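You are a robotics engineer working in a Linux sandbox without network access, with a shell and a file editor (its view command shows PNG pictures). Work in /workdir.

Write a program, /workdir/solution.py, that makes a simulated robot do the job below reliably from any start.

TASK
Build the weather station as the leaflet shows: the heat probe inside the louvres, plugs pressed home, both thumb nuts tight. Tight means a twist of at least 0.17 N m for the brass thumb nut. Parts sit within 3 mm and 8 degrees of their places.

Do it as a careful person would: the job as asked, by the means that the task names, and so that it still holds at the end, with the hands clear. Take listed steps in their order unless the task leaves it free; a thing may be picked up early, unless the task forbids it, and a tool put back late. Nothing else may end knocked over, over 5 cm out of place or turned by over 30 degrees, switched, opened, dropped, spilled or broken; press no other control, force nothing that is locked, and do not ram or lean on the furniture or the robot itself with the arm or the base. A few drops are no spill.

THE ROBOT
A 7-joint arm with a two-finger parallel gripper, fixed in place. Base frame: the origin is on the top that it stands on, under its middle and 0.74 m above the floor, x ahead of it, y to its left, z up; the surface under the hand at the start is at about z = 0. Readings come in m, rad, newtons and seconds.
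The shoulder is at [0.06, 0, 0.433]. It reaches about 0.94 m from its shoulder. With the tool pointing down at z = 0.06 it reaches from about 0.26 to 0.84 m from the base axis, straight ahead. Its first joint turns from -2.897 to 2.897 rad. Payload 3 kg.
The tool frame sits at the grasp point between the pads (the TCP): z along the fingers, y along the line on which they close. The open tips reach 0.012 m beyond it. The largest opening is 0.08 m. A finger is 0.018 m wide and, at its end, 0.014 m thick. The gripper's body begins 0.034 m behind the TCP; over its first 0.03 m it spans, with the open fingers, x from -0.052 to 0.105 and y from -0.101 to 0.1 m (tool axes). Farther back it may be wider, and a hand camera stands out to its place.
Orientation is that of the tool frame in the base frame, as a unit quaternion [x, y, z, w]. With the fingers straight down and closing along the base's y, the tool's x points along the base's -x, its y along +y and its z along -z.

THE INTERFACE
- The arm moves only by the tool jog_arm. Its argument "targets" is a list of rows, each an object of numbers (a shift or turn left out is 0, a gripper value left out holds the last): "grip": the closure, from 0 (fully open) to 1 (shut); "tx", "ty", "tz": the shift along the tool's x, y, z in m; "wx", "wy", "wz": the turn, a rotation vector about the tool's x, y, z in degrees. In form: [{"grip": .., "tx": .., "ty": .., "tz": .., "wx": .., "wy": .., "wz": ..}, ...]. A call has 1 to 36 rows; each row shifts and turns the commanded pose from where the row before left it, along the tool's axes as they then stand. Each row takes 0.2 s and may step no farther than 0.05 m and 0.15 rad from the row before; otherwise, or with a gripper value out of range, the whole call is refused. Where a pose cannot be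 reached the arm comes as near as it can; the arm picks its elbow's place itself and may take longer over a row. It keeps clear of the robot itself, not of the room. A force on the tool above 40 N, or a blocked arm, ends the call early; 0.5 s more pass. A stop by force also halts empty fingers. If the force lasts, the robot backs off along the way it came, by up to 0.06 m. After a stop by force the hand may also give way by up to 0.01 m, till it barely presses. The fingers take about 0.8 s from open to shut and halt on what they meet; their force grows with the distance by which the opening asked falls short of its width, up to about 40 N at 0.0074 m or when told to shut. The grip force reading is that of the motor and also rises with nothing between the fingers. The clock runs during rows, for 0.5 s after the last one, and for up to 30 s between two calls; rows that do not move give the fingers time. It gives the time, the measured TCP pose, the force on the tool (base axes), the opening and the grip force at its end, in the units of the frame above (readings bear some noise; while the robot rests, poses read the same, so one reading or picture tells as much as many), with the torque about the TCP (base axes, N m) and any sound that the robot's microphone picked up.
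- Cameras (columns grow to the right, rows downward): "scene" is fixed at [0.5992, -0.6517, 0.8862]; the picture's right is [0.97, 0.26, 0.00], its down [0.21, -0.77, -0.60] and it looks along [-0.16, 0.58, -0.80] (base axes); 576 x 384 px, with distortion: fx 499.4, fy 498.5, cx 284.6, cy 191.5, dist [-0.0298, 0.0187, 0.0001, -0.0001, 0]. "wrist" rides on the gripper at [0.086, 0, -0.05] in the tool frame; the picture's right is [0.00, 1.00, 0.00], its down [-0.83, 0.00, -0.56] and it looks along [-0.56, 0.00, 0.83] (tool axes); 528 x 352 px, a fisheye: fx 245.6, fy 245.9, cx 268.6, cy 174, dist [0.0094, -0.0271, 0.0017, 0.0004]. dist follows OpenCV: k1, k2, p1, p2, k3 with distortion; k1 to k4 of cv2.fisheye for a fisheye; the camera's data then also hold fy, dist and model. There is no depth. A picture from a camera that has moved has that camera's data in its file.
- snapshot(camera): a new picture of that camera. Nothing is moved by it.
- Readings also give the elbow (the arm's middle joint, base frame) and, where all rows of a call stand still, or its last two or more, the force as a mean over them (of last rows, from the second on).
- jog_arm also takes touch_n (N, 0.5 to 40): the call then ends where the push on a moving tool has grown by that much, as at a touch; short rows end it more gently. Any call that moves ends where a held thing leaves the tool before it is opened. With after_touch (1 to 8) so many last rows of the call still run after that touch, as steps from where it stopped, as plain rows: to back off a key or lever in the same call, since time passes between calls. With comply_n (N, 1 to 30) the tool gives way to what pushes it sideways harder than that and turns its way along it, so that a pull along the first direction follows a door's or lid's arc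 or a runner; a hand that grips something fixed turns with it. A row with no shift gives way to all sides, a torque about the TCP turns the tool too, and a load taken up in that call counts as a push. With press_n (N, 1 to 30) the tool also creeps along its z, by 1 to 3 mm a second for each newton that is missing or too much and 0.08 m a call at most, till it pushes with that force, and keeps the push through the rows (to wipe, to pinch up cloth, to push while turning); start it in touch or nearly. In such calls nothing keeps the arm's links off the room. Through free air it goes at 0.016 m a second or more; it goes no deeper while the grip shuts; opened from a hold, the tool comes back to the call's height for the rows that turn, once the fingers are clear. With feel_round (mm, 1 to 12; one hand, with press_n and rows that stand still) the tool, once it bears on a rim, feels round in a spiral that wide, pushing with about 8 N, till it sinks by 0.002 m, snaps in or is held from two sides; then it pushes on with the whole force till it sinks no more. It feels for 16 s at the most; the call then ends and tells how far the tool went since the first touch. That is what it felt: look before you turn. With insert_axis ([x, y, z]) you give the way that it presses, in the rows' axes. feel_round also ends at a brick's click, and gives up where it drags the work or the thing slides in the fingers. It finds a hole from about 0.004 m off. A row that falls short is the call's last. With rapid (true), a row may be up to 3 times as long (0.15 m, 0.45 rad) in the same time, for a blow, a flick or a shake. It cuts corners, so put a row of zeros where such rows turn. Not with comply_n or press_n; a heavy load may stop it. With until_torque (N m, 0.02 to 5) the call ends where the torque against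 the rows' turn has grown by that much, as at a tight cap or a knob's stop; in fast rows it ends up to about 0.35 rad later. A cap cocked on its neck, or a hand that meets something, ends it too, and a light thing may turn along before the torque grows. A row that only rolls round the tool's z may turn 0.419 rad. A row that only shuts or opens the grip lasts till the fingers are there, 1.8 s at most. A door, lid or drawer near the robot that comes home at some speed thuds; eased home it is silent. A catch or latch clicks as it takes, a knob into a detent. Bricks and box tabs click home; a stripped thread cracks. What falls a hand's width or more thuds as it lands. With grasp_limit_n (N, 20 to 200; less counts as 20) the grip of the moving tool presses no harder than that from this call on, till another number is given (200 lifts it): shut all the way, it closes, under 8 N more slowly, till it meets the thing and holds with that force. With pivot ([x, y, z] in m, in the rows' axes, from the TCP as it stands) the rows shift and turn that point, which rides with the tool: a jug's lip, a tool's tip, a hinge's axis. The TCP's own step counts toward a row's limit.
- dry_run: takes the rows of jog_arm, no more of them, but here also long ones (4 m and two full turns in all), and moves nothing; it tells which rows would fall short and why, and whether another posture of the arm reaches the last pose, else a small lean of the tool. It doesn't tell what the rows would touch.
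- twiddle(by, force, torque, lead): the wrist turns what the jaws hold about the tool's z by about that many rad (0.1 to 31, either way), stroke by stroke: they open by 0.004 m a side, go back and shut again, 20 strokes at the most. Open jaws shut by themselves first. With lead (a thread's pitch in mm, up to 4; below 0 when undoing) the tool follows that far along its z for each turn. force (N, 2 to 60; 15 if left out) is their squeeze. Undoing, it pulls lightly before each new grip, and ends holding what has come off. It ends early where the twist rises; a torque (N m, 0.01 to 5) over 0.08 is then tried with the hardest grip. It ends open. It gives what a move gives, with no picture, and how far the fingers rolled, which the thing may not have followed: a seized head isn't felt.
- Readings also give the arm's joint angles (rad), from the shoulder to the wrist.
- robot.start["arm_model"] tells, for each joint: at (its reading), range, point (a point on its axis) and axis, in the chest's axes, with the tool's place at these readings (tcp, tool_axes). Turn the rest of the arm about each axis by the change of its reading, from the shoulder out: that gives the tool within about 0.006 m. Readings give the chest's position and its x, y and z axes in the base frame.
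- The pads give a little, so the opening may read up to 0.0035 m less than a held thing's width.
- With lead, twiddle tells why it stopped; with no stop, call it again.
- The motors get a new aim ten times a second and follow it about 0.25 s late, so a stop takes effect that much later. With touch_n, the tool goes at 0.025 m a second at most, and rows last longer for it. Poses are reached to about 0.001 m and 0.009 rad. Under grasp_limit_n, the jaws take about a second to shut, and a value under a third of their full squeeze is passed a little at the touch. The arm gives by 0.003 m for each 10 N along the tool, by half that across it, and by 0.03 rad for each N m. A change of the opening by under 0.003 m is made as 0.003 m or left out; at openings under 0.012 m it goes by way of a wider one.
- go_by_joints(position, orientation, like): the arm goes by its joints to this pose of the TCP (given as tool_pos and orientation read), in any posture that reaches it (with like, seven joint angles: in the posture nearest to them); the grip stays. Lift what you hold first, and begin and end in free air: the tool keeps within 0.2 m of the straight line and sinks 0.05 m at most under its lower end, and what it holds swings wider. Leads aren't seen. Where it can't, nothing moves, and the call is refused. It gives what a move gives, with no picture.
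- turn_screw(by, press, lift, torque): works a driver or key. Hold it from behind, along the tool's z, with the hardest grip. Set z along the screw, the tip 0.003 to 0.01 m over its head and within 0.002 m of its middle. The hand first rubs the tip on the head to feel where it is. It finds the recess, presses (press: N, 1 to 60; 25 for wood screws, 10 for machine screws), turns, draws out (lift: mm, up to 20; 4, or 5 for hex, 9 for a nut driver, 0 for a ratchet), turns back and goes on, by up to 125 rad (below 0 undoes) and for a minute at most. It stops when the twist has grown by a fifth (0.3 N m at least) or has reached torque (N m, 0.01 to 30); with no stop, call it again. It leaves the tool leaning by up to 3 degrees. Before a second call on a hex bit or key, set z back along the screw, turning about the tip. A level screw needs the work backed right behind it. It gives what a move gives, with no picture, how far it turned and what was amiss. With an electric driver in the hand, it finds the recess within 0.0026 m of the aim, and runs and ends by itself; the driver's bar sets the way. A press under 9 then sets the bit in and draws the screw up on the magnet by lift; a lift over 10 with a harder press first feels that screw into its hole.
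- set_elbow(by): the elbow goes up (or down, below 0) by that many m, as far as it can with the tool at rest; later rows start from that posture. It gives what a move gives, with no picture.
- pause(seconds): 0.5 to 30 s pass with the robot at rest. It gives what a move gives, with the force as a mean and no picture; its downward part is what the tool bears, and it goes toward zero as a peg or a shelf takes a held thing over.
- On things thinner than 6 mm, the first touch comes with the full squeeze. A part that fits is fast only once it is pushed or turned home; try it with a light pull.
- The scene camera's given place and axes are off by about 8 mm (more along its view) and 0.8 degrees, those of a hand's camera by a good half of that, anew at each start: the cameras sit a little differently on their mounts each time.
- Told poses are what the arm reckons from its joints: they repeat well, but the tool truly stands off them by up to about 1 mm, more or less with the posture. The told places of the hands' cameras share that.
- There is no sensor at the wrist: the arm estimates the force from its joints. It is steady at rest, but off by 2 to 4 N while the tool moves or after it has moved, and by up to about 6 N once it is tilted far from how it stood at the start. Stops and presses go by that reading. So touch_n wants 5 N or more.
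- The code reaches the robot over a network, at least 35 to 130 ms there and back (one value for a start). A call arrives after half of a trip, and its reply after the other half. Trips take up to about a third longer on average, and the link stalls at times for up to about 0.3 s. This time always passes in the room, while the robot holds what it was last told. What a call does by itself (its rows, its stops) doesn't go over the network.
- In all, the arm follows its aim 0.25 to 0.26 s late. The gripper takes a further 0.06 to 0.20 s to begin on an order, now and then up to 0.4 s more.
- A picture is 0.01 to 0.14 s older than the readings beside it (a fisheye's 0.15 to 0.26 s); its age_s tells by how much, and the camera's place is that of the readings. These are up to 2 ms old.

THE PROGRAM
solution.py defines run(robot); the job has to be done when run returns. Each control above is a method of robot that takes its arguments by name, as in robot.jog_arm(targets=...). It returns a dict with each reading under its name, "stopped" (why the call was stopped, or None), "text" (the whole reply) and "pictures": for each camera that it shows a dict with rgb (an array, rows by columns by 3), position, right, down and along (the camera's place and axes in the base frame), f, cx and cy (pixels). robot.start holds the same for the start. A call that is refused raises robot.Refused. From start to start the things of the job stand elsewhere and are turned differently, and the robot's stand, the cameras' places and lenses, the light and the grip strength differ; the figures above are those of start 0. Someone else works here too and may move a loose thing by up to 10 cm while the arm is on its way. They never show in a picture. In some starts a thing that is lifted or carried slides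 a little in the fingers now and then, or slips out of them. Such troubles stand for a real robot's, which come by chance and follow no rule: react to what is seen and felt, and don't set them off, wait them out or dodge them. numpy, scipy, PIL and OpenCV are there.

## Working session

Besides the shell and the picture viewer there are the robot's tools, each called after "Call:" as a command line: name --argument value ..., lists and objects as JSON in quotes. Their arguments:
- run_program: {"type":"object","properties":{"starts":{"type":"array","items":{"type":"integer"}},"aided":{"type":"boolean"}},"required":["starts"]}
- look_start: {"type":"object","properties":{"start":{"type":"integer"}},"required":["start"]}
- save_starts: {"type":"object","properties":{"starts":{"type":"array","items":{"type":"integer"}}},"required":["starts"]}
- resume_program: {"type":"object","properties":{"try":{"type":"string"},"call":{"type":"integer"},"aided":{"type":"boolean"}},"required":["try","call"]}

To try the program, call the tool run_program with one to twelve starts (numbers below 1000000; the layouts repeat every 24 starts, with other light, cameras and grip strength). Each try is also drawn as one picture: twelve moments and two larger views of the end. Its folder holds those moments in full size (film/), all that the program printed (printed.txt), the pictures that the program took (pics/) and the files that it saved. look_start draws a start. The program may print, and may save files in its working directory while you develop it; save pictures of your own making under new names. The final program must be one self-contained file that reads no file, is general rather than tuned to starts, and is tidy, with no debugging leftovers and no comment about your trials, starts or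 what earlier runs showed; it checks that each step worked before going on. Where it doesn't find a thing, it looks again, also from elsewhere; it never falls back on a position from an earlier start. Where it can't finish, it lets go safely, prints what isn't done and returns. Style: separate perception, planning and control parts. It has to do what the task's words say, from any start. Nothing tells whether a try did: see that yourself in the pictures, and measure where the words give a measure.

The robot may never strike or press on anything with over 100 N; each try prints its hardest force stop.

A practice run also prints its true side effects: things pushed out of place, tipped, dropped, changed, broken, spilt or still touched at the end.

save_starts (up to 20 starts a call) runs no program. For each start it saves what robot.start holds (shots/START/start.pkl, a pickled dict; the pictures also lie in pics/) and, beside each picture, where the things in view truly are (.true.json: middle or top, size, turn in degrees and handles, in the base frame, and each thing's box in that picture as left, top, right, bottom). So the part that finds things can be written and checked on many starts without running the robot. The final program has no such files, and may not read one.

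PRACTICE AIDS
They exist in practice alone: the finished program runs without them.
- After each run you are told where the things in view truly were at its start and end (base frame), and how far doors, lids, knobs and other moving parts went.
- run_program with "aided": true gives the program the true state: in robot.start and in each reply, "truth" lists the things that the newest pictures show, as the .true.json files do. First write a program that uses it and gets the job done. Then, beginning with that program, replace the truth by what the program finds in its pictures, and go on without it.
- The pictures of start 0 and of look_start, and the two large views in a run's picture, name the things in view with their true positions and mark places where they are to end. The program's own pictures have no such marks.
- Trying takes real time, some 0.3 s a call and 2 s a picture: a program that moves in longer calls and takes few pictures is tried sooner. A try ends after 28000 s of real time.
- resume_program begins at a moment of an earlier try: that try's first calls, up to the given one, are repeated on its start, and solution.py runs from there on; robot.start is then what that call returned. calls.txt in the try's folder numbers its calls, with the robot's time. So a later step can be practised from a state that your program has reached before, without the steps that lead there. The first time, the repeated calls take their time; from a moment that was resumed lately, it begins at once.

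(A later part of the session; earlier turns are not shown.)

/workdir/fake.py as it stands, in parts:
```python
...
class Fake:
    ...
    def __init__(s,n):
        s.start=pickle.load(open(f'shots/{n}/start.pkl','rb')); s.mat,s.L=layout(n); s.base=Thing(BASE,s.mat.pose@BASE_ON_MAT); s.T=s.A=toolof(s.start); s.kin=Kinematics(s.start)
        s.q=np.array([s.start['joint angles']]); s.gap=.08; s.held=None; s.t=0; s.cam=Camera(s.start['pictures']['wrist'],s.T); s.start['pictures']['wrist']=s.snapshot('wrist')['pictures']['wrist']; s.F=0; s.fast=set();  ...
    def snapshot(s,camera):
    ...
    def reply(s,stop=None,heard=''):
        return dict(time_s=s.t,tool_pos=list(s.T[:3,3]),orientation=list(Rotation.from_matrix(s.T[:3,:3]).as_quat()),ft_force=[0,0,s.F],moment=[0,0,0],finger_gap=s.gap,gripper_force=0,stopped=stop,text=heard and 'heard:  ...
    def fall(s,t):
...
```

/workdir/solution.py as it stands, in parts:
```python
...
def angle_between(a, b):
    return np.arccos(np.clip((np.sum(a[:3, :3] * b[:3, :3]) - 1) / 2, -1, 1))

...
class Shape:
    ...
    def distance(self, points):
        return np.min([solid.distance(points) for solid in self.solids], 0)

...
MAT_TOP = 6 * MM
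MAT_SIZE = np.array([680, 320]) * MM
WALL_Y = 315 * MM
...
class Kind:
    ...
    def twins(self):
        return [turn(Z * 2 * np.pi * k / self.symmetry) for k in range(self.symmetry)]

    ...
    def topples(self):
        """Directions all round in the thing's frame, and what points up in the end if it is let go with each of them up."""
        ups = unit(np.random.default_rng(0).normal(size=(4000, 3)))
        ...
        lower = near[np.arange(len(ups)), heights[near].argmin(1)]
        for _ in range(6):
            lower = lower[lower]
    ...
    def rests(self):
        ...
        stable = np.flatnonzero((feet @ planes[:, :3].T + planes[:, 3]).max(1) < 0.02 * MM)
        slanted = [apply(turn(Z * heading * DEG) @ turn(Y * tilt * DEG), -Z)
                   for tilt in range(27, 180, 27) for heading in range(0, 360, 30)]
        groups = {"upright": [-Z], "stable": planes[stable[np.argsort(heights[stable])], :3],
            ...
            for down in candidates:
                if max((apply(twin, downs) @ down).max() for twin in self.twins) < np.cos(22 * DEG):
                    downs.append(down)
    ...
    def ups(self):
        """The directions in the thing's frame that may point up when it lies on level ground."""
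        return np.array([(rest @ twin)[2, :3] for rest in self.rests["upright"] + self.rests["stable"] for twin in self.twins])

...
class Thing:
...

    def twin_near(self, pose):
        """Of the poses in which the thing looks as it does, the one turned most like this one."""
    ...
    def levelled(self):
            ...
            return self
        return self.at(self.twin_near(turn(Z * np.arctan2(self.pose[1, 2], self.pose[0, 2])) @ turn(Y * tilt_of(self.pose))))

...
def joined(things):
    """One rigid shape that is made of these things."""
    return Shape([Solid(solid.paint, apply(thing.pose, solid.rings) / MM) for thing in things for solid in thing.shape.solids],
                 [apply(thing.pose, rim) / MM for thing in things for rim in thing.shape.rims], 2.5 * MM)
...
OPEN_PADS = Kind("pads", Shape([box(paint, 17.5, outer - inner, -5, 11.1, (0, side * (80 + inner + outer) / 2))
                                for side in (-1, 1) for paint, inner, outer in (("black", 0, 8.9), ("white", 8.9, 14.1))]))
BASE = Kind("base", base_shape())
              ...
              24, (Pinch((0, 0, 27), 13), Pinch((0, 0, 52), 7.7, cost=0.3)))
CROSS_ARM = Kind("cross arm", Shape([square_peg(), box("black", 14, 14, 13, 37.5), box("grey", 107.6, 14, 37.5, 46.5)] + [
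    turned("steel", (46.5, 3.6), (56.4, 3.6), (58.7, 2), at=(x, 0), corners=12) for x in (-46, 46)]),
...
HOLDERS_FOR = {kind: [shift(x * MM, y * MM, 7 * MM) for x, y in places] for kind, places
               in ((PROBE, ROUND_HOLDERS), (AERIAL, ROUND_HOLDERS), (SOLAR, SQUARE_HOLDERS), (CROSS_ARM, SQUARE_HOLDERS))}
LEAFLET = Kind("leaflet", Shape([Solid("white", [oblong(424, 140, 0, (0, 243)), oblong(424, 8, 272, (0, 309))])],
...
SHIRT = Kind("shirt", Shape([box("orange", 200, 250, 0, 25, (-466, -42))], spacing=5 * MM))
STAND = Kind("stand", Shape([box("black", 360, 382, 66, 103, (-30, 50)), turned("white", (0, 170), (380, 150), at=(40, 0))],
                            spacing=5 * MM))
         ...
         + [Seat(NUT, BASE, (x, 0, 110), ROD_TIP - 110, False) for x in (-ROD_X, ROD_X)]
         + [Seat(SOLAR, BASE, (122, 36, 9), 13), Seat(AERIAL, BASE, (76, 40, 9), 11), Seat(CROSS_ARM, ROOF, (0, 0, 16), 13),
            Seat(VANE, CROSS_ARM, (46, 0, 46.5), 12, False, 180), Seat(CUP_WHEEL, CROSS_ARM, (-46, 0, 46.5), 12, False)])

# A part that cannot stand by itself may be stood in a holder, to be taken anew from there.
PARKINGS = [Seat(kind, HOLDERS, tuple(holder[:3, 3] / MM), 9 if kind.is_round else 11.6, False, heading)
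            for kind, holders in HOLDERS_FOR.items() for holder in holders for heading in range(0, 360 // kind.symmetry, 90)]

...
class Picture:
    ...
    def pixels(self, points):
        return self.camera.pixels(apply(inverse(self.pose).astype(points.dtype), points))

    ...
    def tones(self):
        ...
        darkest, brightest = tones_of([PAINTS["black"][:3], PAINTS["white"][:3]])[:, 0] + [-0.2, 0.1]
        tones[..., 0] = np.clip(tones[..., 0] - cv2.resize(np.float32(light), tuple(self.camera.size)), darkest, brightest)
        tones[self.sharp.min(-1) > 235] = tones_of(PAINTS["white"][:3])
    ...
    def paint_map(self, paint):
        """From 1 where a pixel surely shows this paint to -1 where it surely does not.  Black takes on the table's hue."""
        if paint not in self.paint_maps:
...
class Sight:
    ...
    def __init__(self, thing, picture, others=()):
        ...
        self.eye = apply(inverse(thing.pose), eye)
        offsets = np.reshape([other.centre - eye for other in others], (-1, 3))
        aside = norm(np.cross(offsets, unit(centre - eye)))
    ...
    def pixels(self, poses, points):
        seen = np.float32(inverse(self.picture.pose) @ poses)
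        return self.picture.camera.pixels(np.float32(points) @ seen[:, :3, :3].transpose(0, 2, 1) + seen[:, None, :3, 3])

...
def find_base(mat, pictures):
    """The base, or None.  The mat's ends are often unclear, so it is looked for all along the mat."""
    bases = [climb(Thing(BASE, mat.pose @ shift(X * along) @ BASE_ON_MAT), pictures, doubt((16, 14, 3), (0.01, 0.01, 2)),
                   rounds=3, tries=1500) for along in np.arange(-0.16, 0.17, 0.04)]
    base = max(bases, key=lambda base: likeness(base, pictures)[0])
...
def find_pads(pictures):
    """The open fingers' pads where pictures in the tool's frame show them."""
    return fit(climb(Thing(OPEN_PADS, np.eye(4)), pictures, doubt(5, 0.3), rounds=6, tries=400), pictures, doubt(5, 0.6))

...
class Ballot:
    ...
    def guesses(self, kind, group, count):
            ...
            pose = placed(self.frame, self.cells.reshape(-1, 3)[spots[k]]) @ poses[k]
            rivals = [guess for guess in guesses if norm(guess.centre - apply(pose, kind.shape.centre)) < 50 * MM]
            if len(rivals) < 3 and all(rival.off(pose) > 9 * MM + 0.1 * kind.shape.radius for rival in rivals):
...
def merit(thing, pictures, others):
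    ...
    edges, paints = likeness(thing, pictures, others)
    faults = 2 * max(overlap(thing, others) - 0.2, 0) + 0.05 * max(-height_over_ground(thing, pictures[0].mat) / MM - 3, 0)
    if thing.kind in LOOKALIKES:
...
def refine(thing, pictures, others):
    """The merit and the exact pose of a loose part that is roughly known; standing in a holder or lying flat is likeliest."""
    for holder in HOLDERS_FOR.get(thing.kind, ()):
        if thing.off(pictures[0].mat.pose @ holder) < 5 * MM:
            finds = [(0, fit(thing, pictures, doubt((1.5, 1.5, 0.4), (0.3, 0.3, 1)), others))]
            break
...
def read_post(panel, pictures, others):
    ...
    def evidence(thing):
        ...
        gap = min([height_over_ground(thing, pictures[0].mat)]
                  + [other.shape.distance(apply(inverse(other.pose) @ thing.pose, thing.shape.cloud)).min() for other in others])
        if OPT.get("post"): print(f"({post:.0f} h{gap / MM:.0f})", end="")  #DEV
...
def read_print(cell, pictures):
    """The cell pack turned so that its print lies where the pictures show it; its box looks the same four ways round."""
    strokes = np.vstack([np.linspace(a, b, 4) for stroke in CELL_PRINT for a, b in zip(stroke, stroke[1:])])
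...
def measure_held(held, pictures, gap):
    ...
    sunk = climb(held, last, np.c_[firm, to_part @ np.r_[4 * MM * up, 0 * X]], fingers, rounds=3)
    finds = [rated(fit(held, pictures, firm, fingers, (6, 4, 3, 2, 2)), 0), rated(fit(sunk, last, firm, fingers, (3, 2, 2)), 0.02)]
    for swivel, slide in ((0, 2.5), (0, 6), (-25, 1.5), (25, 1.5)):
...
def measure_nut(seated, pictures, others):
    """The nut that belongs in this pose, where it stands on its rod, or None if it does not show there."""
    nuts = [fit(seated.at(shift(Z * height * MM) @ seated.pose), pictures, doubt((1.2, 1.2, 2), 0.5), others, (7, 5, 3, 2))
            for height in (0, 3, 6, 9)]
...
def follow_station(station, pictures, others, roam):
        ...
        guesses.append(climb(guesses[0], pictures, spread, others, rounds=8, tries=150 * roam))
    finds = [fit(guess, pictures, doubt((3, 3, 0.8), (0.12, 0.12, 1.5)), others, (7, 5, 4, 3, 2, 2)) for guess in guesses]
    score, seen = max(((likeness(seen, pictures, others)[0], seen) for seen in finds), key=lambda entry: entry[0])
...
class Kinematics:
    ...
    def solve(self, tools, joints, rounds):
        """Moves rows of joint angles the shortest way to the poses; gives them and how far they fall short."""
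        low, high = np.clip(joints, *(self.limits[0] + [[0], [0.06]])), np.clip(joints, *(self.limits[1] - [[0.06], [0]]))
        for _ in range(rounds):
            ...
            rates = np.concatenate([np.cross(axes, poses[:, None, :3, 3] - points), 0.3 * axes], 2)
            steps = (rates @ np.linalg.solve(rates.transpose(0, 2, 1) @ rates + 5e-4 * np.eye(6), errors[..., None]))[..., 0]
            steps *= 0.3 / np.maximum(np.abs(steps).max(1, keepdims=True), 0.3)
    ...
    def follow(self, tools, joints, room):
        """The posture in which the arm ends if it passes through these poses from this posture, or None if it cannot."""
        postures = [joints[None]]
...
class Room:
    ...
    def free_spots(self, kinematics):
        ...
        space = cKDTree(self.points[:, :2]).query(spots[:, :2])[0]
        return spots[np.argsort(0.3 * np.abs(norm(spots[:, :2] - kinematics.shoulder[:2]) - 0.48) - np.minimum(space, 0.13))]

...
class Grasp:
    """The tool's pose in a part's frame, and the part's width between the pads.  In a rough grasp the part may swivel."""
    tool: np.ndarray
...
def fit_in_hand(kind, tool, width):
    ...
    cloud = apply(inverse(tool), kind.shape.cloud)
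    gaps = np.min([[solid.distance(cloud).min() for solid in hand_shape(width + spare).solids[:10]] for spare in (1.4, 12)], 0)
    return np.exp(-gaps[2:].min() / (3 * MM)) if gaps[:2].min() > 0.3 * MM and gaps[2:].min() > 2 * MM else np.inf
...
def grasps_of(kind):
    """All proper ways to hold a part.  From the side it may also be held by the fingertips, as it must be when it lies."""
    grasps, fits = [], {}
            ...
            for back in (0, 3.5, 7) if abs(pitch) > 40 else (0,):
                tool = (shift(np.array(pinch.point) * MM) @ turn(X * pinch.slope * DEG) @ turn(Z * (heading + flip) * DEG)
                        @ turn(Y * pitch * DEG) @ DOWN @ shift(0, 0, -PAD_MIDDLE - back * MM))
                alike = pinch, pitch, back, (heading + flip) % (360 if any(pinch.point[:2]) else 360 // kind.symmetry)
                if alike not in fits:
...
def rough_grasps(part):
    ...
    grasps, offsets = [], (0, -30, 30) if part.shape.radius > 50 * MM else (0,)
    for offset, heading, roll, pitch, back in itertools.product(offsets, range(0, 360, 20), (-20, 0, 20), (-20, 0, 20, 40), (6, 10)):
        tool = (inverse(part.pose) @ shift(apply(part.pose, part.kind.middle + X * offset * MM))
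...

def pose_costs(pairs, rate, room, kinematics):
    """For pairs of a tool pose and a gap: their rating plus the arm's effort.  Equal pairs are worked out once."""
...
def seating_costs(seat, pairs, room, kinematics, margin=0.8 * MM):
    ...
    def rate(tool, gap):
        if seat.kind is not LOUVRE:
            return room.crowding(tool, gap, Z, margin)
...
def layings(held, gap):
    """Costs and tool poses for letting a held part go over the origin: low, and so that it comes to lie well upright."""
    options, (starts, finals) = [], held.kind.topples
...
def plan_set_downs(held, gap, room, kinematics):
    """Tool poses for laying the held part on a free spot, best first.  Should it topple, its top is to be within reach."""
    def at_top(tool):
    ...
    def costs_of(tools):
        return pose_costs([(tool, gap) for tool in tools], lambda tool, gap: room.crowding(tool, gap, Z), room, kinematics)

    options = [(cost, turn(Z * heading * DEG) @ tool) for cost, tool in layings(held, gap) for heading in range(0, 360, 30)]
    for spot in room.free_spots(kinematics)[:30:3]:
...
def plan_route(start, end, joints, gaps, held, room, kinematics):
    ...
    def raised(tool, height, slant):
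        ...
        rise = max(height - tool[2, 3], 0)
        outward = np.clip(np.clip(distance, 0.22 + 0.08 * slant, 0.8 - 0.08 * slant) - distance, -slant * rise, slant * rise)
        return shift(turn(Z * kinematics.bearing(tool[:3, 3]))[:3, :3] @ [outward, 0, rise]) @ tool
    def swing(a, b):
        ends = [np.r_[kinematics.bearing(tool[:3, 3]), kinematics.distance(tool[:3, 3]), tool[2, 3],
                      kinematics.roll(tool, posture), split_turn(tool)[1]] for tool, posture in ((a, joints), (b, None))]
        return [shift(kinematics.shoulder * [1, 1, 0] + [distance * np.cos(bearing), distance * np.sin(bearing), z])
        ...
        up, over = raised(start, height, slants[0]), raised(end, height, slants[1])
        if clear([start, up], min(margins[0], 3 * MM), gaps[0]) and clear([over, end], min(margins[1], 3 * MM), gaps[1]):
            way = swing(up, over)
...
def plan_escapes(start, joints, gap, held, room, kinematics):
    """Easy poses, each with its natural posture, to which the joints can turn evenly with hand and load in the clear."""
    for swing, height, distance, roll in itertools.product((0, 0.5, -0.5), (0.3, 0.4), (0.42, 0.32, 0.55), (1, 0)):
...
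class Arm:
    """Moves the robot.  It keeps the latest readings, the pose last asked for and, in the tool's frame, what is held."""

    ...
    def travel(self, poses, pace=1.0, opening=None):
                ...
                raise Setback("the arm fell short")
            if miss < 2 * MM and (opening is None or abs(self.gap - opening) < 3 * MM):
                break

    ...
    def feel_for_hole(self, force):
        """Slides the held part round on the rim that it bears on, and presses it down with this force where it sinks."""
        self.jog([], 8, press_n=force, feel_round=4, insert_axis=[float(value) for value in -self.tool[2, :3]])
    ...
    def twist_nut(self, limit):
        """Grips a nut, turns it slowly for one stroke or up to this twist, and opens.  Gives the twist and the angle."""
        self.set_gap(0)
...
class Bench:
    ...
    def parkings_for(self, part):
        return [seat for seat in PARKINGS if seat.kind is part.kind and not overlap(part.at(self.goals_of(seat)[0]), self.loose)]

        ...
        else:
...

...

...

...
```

```bash
cd /workdir && python build.py final >/dev/null && cp solution.py /tmp/before.py && python - <<'EOF'
from ed import F
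def wrapat(r,line_part,split,indent):
    "break the one line that holds line_part before split"
    assert r.s.count(line_part)==1,(r.s.count(line_part),line_part)
    i=r.s.index(line_part); a=r.s.rfind('\n',0,i)+1; b=r.s.index('\n',i); line=r.s[a:b]
    k=line.rindex(split); ind=indent if isinstance(indent,int) else line.index(indent)+len(indent)
    r.s=r.s[:a]+line[:k].rstrip()+'\n'+' '*ind+line[k:]+r.s[b:]
with F(2) as r:
    r("Directions all round in the thing's frame, and what points up in the end if it is let go with each of them up.","Directions in the thing's frame, and what points up in the end if it is let go with each of them up.")
    wrapat(r,'return np.array([(rest @ twin)[2, :3]','for twin in','np.array([')
    wrapat(r,'return self.at(self.twin_near(turn(Z * np.arctan2','@ turn(Y','twin_near(')
    wrapat(r,'return Shape([Solid(solid.paint, apply(thing.pose','for thing in things','Shape([')
    wrapat(r,'for side in (-1, 1) for paint, inner, outer','for paint',32)
    wrapat(r,'CROSS_ARM = Kind(','box("grey"','Shape([')
    wrapat(r,'in ((PROBE, ROUND_HOLDERS)','(SOLAR','in (')
    wrapat(r,'STAND = Kind(','turned(','Shape([')
    r("""Seat(AERIAL, BASE, (76, 40, 9), 11), Seat(CROSS_ARM, ROOF, (0, 0, 16), 13),
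            Seat(VANE, CROSS_ARM, (46, 0, 46.5), 12, False, 180), Seat(CUP""","""Seat(AERIAL, BASE, (76, 40, 9), 11),
            Seat(CROSS_ARM, ROOF, (0, 0, 16), 13), Seat(VANE, CROSS_ARM, (46, 0, 46.5), 12, False, 180),
            Seat(CUP""")
    wrapat(r,'for kind, holders in HOLDERS_FOR.items()','for heading',12)
with F(3) as r:
    wrapat(r,'tones[..., 0] = np.clip(','darkest','np.clip(')
    r("From 1 where a pixel surely shows this paint to -1 where it surely does not.  Black takes on the table's hue.","From 1 where a pixel surely shows this paint to -1 where it does not.  Black takes on the table's hue.")
    wrapat(r,'return self.picture.camera.pixels(np.float32(points)','+ seen[:, None','camera.pixels(')
    r("""BASE_ON_MAT), pictures, doubt((16, 14, 3), (0.01, 0.01, 2)),
                   ""","""BASE_ON_MAT), pictures,
                   doubt((16, 14, 3), (0.01, 0.01, 2)), """)
    wrapat(r,'return fit(climb(Thing(OPEN_PADS','pictures, doubt(5, 0.6)','fit(')
    r("faults = 2 * max(overlap(thing, others) - 0.2, 0) + 0.05 * max(-height_over_ground(thing, pictures[0].mat) / MM - 3, 0)","faults = (2 * max(overlap(thing, others) - 0.2, 0)\n              + 0.05 * max(-height_over_ground(thing, pictures[0].mat) / MM - 3, 0))")
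    r("The merit and the exact pose of a loose part that is roughly known; standing in a holder or lying flat is likeliest.","The merit and exact pose of a roughly known loose part; it most likely stands in a holder or lies flat.")
    wrapat(r,'+ [other.shape.distance(apply(inverse(other.pose) @ thing.pose','for other in','+ [')
    r("The cell pack turned so that its print lies where the pictures show it; its box looks the same four ways round.","The cell pack turned so that its print lies where it shows; its box looks the same four ways round.")
    wrapat(r,'finds = [rated(fit(held','rated(fit(sunk','finds = [')
    wrapat(r,'nuts = [fit(seated','doubt((1.2','fit(')
    wrapat(r,'finds = [fit(guess, pictures, doubt((3, 3, 0.8)','for guess','finds = [')
with F(4) as r:
    r("low, high = np.clip(joints, *(self.limits[0] + [[0], [0.06]])), np.clip(","low = np.clip(joints, *(self.limits[0] + [[0], [0.06]]))\n        high = np.clip(")
    r("steps = (rates @ np.linalg.solve(rates.transpose(0, 2, 1) @ rates + 5e-4 * np.eye(6), errors","damped = rates.transpose(0, 2, 1) @ rates + 5e-4 * np.eye(6)\n            steps = (rates @ np.linalg.solve(damped, errors")
    r("The posture in which the arm ends if it passes through these poses from this posture, or None if it cannot.","The posture in which the arm ends if it goes through these poses from this one, or None if it cannot.")
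    r("return spots[np.argsort(0.3 * np.abs(norm(spots[:, :2] - kinematics.shoulder[:2]) - 0.48) - np","stretch = np.abs(norm(spots[:, :2] - kinematics.shoulder[:2]) - 0.48)\n        return spots[np.argsort(0.3 * stretch - np")
    r("The tool's pose in a part's frame, and the part's width between the pads.  In a rough grasp the part may swivel.","The tool's pose in a part's frame, and the width between the pads.  In a rough grasp the part may swivel.")
    wrapat(r,'gaps = np.min([[solid.distance(cloud)','for spare','np.min([')
    r("All proper ways to hold a part.  From the side it may also be held by the fingertips, as it must be when it lies.","All proper ways to hold a part.  From the side the fingertips may hold it too, as they must when it lies.")
    r("""turn(X * pinch.slope * DEG) @ turn(Z * (heading + flip) * DEG)
                        @ turn(Y * pitch * DEG) @ DOWN @ shift(0, 0, -PAD""","""turn(X * pinch.slope * DEG)
                        @ turn(Z * (heading + flip) * DEG) @ turn(Y * pitch * DEG)
                        @ DOWN @ shift(0, 0, -PAD""")
    r("    for offset, heading, roll, pitch, back in itertools.product(offsets, range(0, 360, 20), (-20, 0, 20), (-20, 0, 20, 40), (6, 10)):","    ways = itertools.product(offsets, range(0, 360, 20), (-20, 0, 20), (-20, 0, 20, 40), (6, 10))\n    for offset, heading, roll, pitch, back in ways:")
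    r("Costs and tool poses for letting a held part go over the origin: low, and so that it comes to lie well upright.","Costs and tool poses for letting a held part go over the origin: low, and so that it ends up upright.")
    r("Tool poses for laying the held part on a free spot, best first.  Should it topple, its top is to be within reach.","Tool poses for laying the held part on a free spot, best first.  If it topples, its top is to be in reach.")
    wrapat(r,'return pose_costs([(tool, gap) for tool in tools]','lambda','pose_costs(')
    wrapat(r,'options = [(cost, turn(Z * heading * DEG) @ tool)','for cost, tool','options = [')
    r("outward = np.clip(np.clip(distance, 0.22 + 0.08 * slant, 0.8 - 0.08 * slant) - distance,","handy = np.clip(distance, 0.22 + 0.08 * slant, 0.8 - 0.08 * slant)\n        outward = np.clip(handy - distance,")
    wrapat(r,'kinematics.roll(tool, posture), split_turn','for tool, posture',16)
    r("if clear([start, up], min(margins[0], 3 * MM), gaps[0]) and clear([over, end], min(margins[1], 3 * MM), gaps[1]):","if (clear([start, up], min(margins[0], 3 * MM), gaps[0])\n                and clear([over, end], min(margins[1], 3 * MM), gaps[1])):")
    r("Easy poses, each with its natural posture, to which the joints can turn evenly with hand and load in the clear.","Easy poses, each with its posture, to which the joints can turn evenly with hand and load in the clear.")
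with F(5) as r:
    r("Moves the robot.  It keeps the latest readings, the pose last asked for and, in the tool's frame, what is held.","Moves the robot.  Keeps the latest readings, the pose last asked for and, in the tool's frame, its load.")
    r("Slides the held part round on the rim that it bears on, and presses it down with this force where it sinks.","Slides the held part round on the rim that it bears on, and presses with this force where it sinks.")
    r("Grips a nut, turns it slowly for one stroke or up to this twist, and opens.  Gives the twist and the angle.","Grips a nut, turns it slowly for one stroke or up to this twist, and opens.  Gives twist and angle.")
with F(6) as r:
    wrapat(r,'return [seat for seat in PARKINGS','if seat.kind','return [')
    r("self.built[seat] = inverse(self.base.pose) @ min(self.goals_of(seat), key=lambda pose: angle_between(pose, goal))","nearest = min(self.goals_of(seat), key=lambda pose: angle_between(pose, goal))\n            self.built[seat] = inverse(self.base.pose) @ nearest")
    r("bench.base, bench.loose = self.base, [part","bench.base = self.base\n        bench.loose = [part")
    wrapat(r,'return [kind for kind in SEARCH_ORDER','for _ in','return [')
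    wrapat(r,'pictures += self.look(bench.base.centre - 0.03','(-70','self.look(')
    r("Looks for a missing part around this place and then all over the table, and looks closely at each likely find.","Looks for a missing part around this place, then all over the table, and closely at each likely find.")
    r("The nut that was put on last, as seen from these tool poses, or None.  The station is found anew without it.","The nut last put on, as seen from these tool poses, or None.  The station is found anew without it.")
    r("Takes a part for the seat.  If none lies so that it can be put there, it or a neighbour is laid out anew first.","Takes a part for the seat.  If it lies too awkwardly for that, it or a neighbour is first laid out anew.")
    r("""< 3 * MM and angle_between(take.tool, tool) < 0.45
                                   for tool""","""< 3 * MM
                                   and angle_between(take.tool, tool) < 0.45 for tool""")
    r("Runs a nut down its rod by strokes until it sits on the roof and takes the twist; False if it is not there.","Runs a nut down its rod until it sits on the roof and takes the twist; False if it is not there.")
EOF
sed -n 6,18p src/s3*.py; python build.py final; awk 'length>120{print NR": "$0}' solution.py; python - <<'EOF'
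import ast,difflib
def norm(f):
    t=ast.parse(open(f).read())
    for n in ast.walk(t):
        if isinstance(n,(ast.FunctionDef,ast.ClassDef,ast.Module)) and ast.get_docstring(n): n.body=n.body[1:] or [ast.Pass()]
    return ast.unparse(t).splitlines()
for l in difflib.unified_diff(norm('/tmp/before.py'),norm('solution.py'),n=0,lineterm=''):
    if not l.startswith('@@'): print(l[:150])
EOF
```

```text
# Each paint's colour in even, white light, and how widely its brightness varies (as a logarithm).
PAINTS = {
    "mat": (110, 120, 124, 0.13), "table": (183, 172, 153, 0.13), "slate": (95, 98, 104, 0.2),
    "white": (222, 214, 203, 0.2), "grey": (68, 68, 70, 0.35), "black": (52, 53, 54, 0.4), "steel": (125, 121, 116, 0.55),
    "brass": (135, 107, 48, 0.45), "yellow": (158, 125, 45, 0.3), "orange": (122, 78, 50, 0.3),
    "red": (95, 35, 33, 0.3), "beige": (125, 105, 68, 0.3), "green": (50, 112, 70, 0.3),
    "blue": (52, 74, 115, 0.3), "navy": (58, 65, 98, 0.4), "purple": (97, 64, 126, 0.35),
}
DARK_LEVEL = 12.0
EDGE_BIAS = 0.25
SURE, BELIEVABLE = 0.66, 0.5

2572 lines
611:     "white": (222, 214, 203, 0.2), "grey": (68, 68, 70, 0.35), "black": (52, 53, 54, 0.4), "steel": (125, 121, 116, 0.55),
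--- 
+++ 
-        low, high = (np.clip(joints, *self.limits[0] + [[0], [0.06]]), np.clip(joints, *self.limits[1] - [[0.06], [0]]))
+        low = np.clip(joints, *self.limits[0] + [[0], [0.06]])
+        high = np.clip(joints, *self.limits[1] - [[0.06], [0]])
-            steps = (rates @ np.linalg.solve(rates.transpose(0, 2, 1) @ rates + 0.0005 * np.eye(6), errors[..., None]))[..., 0]
+            damped = rates.transpose(0, 2, 1) @ rates + 0.0005 * np.eye(6)
+            steps = (rates @ np.linalg.solve(damped, errors[..., None]))[..., 0]
-        return spots[np.argsort(0.3 * np.abs(norm(spots[:, :2] - kinematics.shoulder[:2]) - 0.48) - np.minimum(space, 0.13))]
+        stretch = np.abs(norm(spots[:, :2] - kinematics.shoulder[:2]) - 0.48)
+        return spots[np.argsort(0.3 * stretch - np.minimum(space, 0.13))]
-    for offset, heading, roll, pitch, back in itertools.product(offsets, range(0, 360, 20), (-20, 0, 20), (-20, 0, 20, 40), (6, 10)):
+    ways = itertools.product(offsets, range(0, 360, 20), (-20, 0, 20), (-20, 0, 20, 40), (6, 10))
+    for offset, heading, roll, pitch, back in ways:
-        outward = np.clip(np.clip(distance, 0.22 + 0.08 * slant, 0.8 - 0.08 * slant) - distance, -slant * rise, slant * rise)
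+        handy = np.clip(distance, 0.22 + 0.08 * slant, 0.8 - 0.08 * slant)
+        outward = np.clip(handy - distance, -slant * rise, slant * rise)
-            self.built[seat] = inverse(self.base.pose) @ min(self.goals_of(seat), key=lambda pose: angle_between(pose, goal))
+            nearest = min(self.goals_of(seat), key=lambda pose: angle_between(pose, goal))
+            self.built[seat] = inverse(self.base.pose) @ nearest
-        bench.base, bench.loose = (self.base, [part for part in self.loose if part.kind in [seat.kind for seat in SEATS[step:]]])
+        bench.base = self.base
+        bench.loose = [part for part in self.loose if part.kind in [seat.kind for seat in SEATS[step:]]]
```

```bash
cd /workdir && python - <<'EOF'
from ed import F
with F(3) as r:
    r.between('    "white": (222','}\nDARK','''    "white": (222, 214, 203, 0.2), "grey": (68, 68, 70, 0.35), "black": (52, 53, 54, 0.4),
    "steel": (125, 121, 116, 0.55), "brass": (135, 107, 48, 0.45), "yellow": (158, 125, 45, 0.3),
    "orange": (122, 78, 50, 0.3), "red": (95, 35, 33, 0.3), "beige": (125, 105, 68, 0.3), "green": (50, 112, 70, 0.3),
    "blue": (52, 74, 115, 0.3), "navy": (58, 65, 98, 0.4), "purple": (97, 64, 126, 0.35),
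''')
EOF
cat > t96.py <<'EOF'
from fake import *
import dv
Q=Run(23,162); R=Fake(18); b=bench_of(Q,274); r=Q.reading(274); R.T=R.A=toolof(r); R.q=np.array([r['joint angles']]); R.gap=r['finger_gap']
m=[m for m in Q.shows if m[1]==274 and m[2]=='held'][0]; held=unpk(m[3])
part=min(b.loose,key=lambda t:norm(t.centre[:2]-R.T[:2,3])); b.loose.remove(part)
R.mat,R.base=b.mat,b.base; t=held.at(R.T@held.pose); R.L=b.loose+b.built_parts()+[t]; R.held=(t,held.pose); R.way=0
B=Builder(R); B.scout.bench=b; B.arm.reading=R.reply(); B.arm.held=held
B.put(SEATS[7])
EOF
python t96.py | cut -c1-150; rm -rf bak/src_024; cp -r src bak/src_024; python build.py; grep -n "^OPT" solution.py
```

```text
hidden 30
held [0.55 0.53 0.46 0.47 -0.2 0.01] [0.1 -0. -0.2 -0. 0.1 -0.]
base 0.70 [-0. -0.1 -0.1 0. -0. 0.]
held [0.55 0.54 0.48 0.48 -0.16 0.01] [0. 0. -0. -0. 0. -0.]
base 0.70 [-0. -0. -0.1 -0. 0. -0.]
poke [-0.15 -0. 65.] 0.00
poke [-0.15 -0. 65.] 0.00
poke [-0.06 -0. 23.5] 0.00
2692 lines
2692:OPT={}
```

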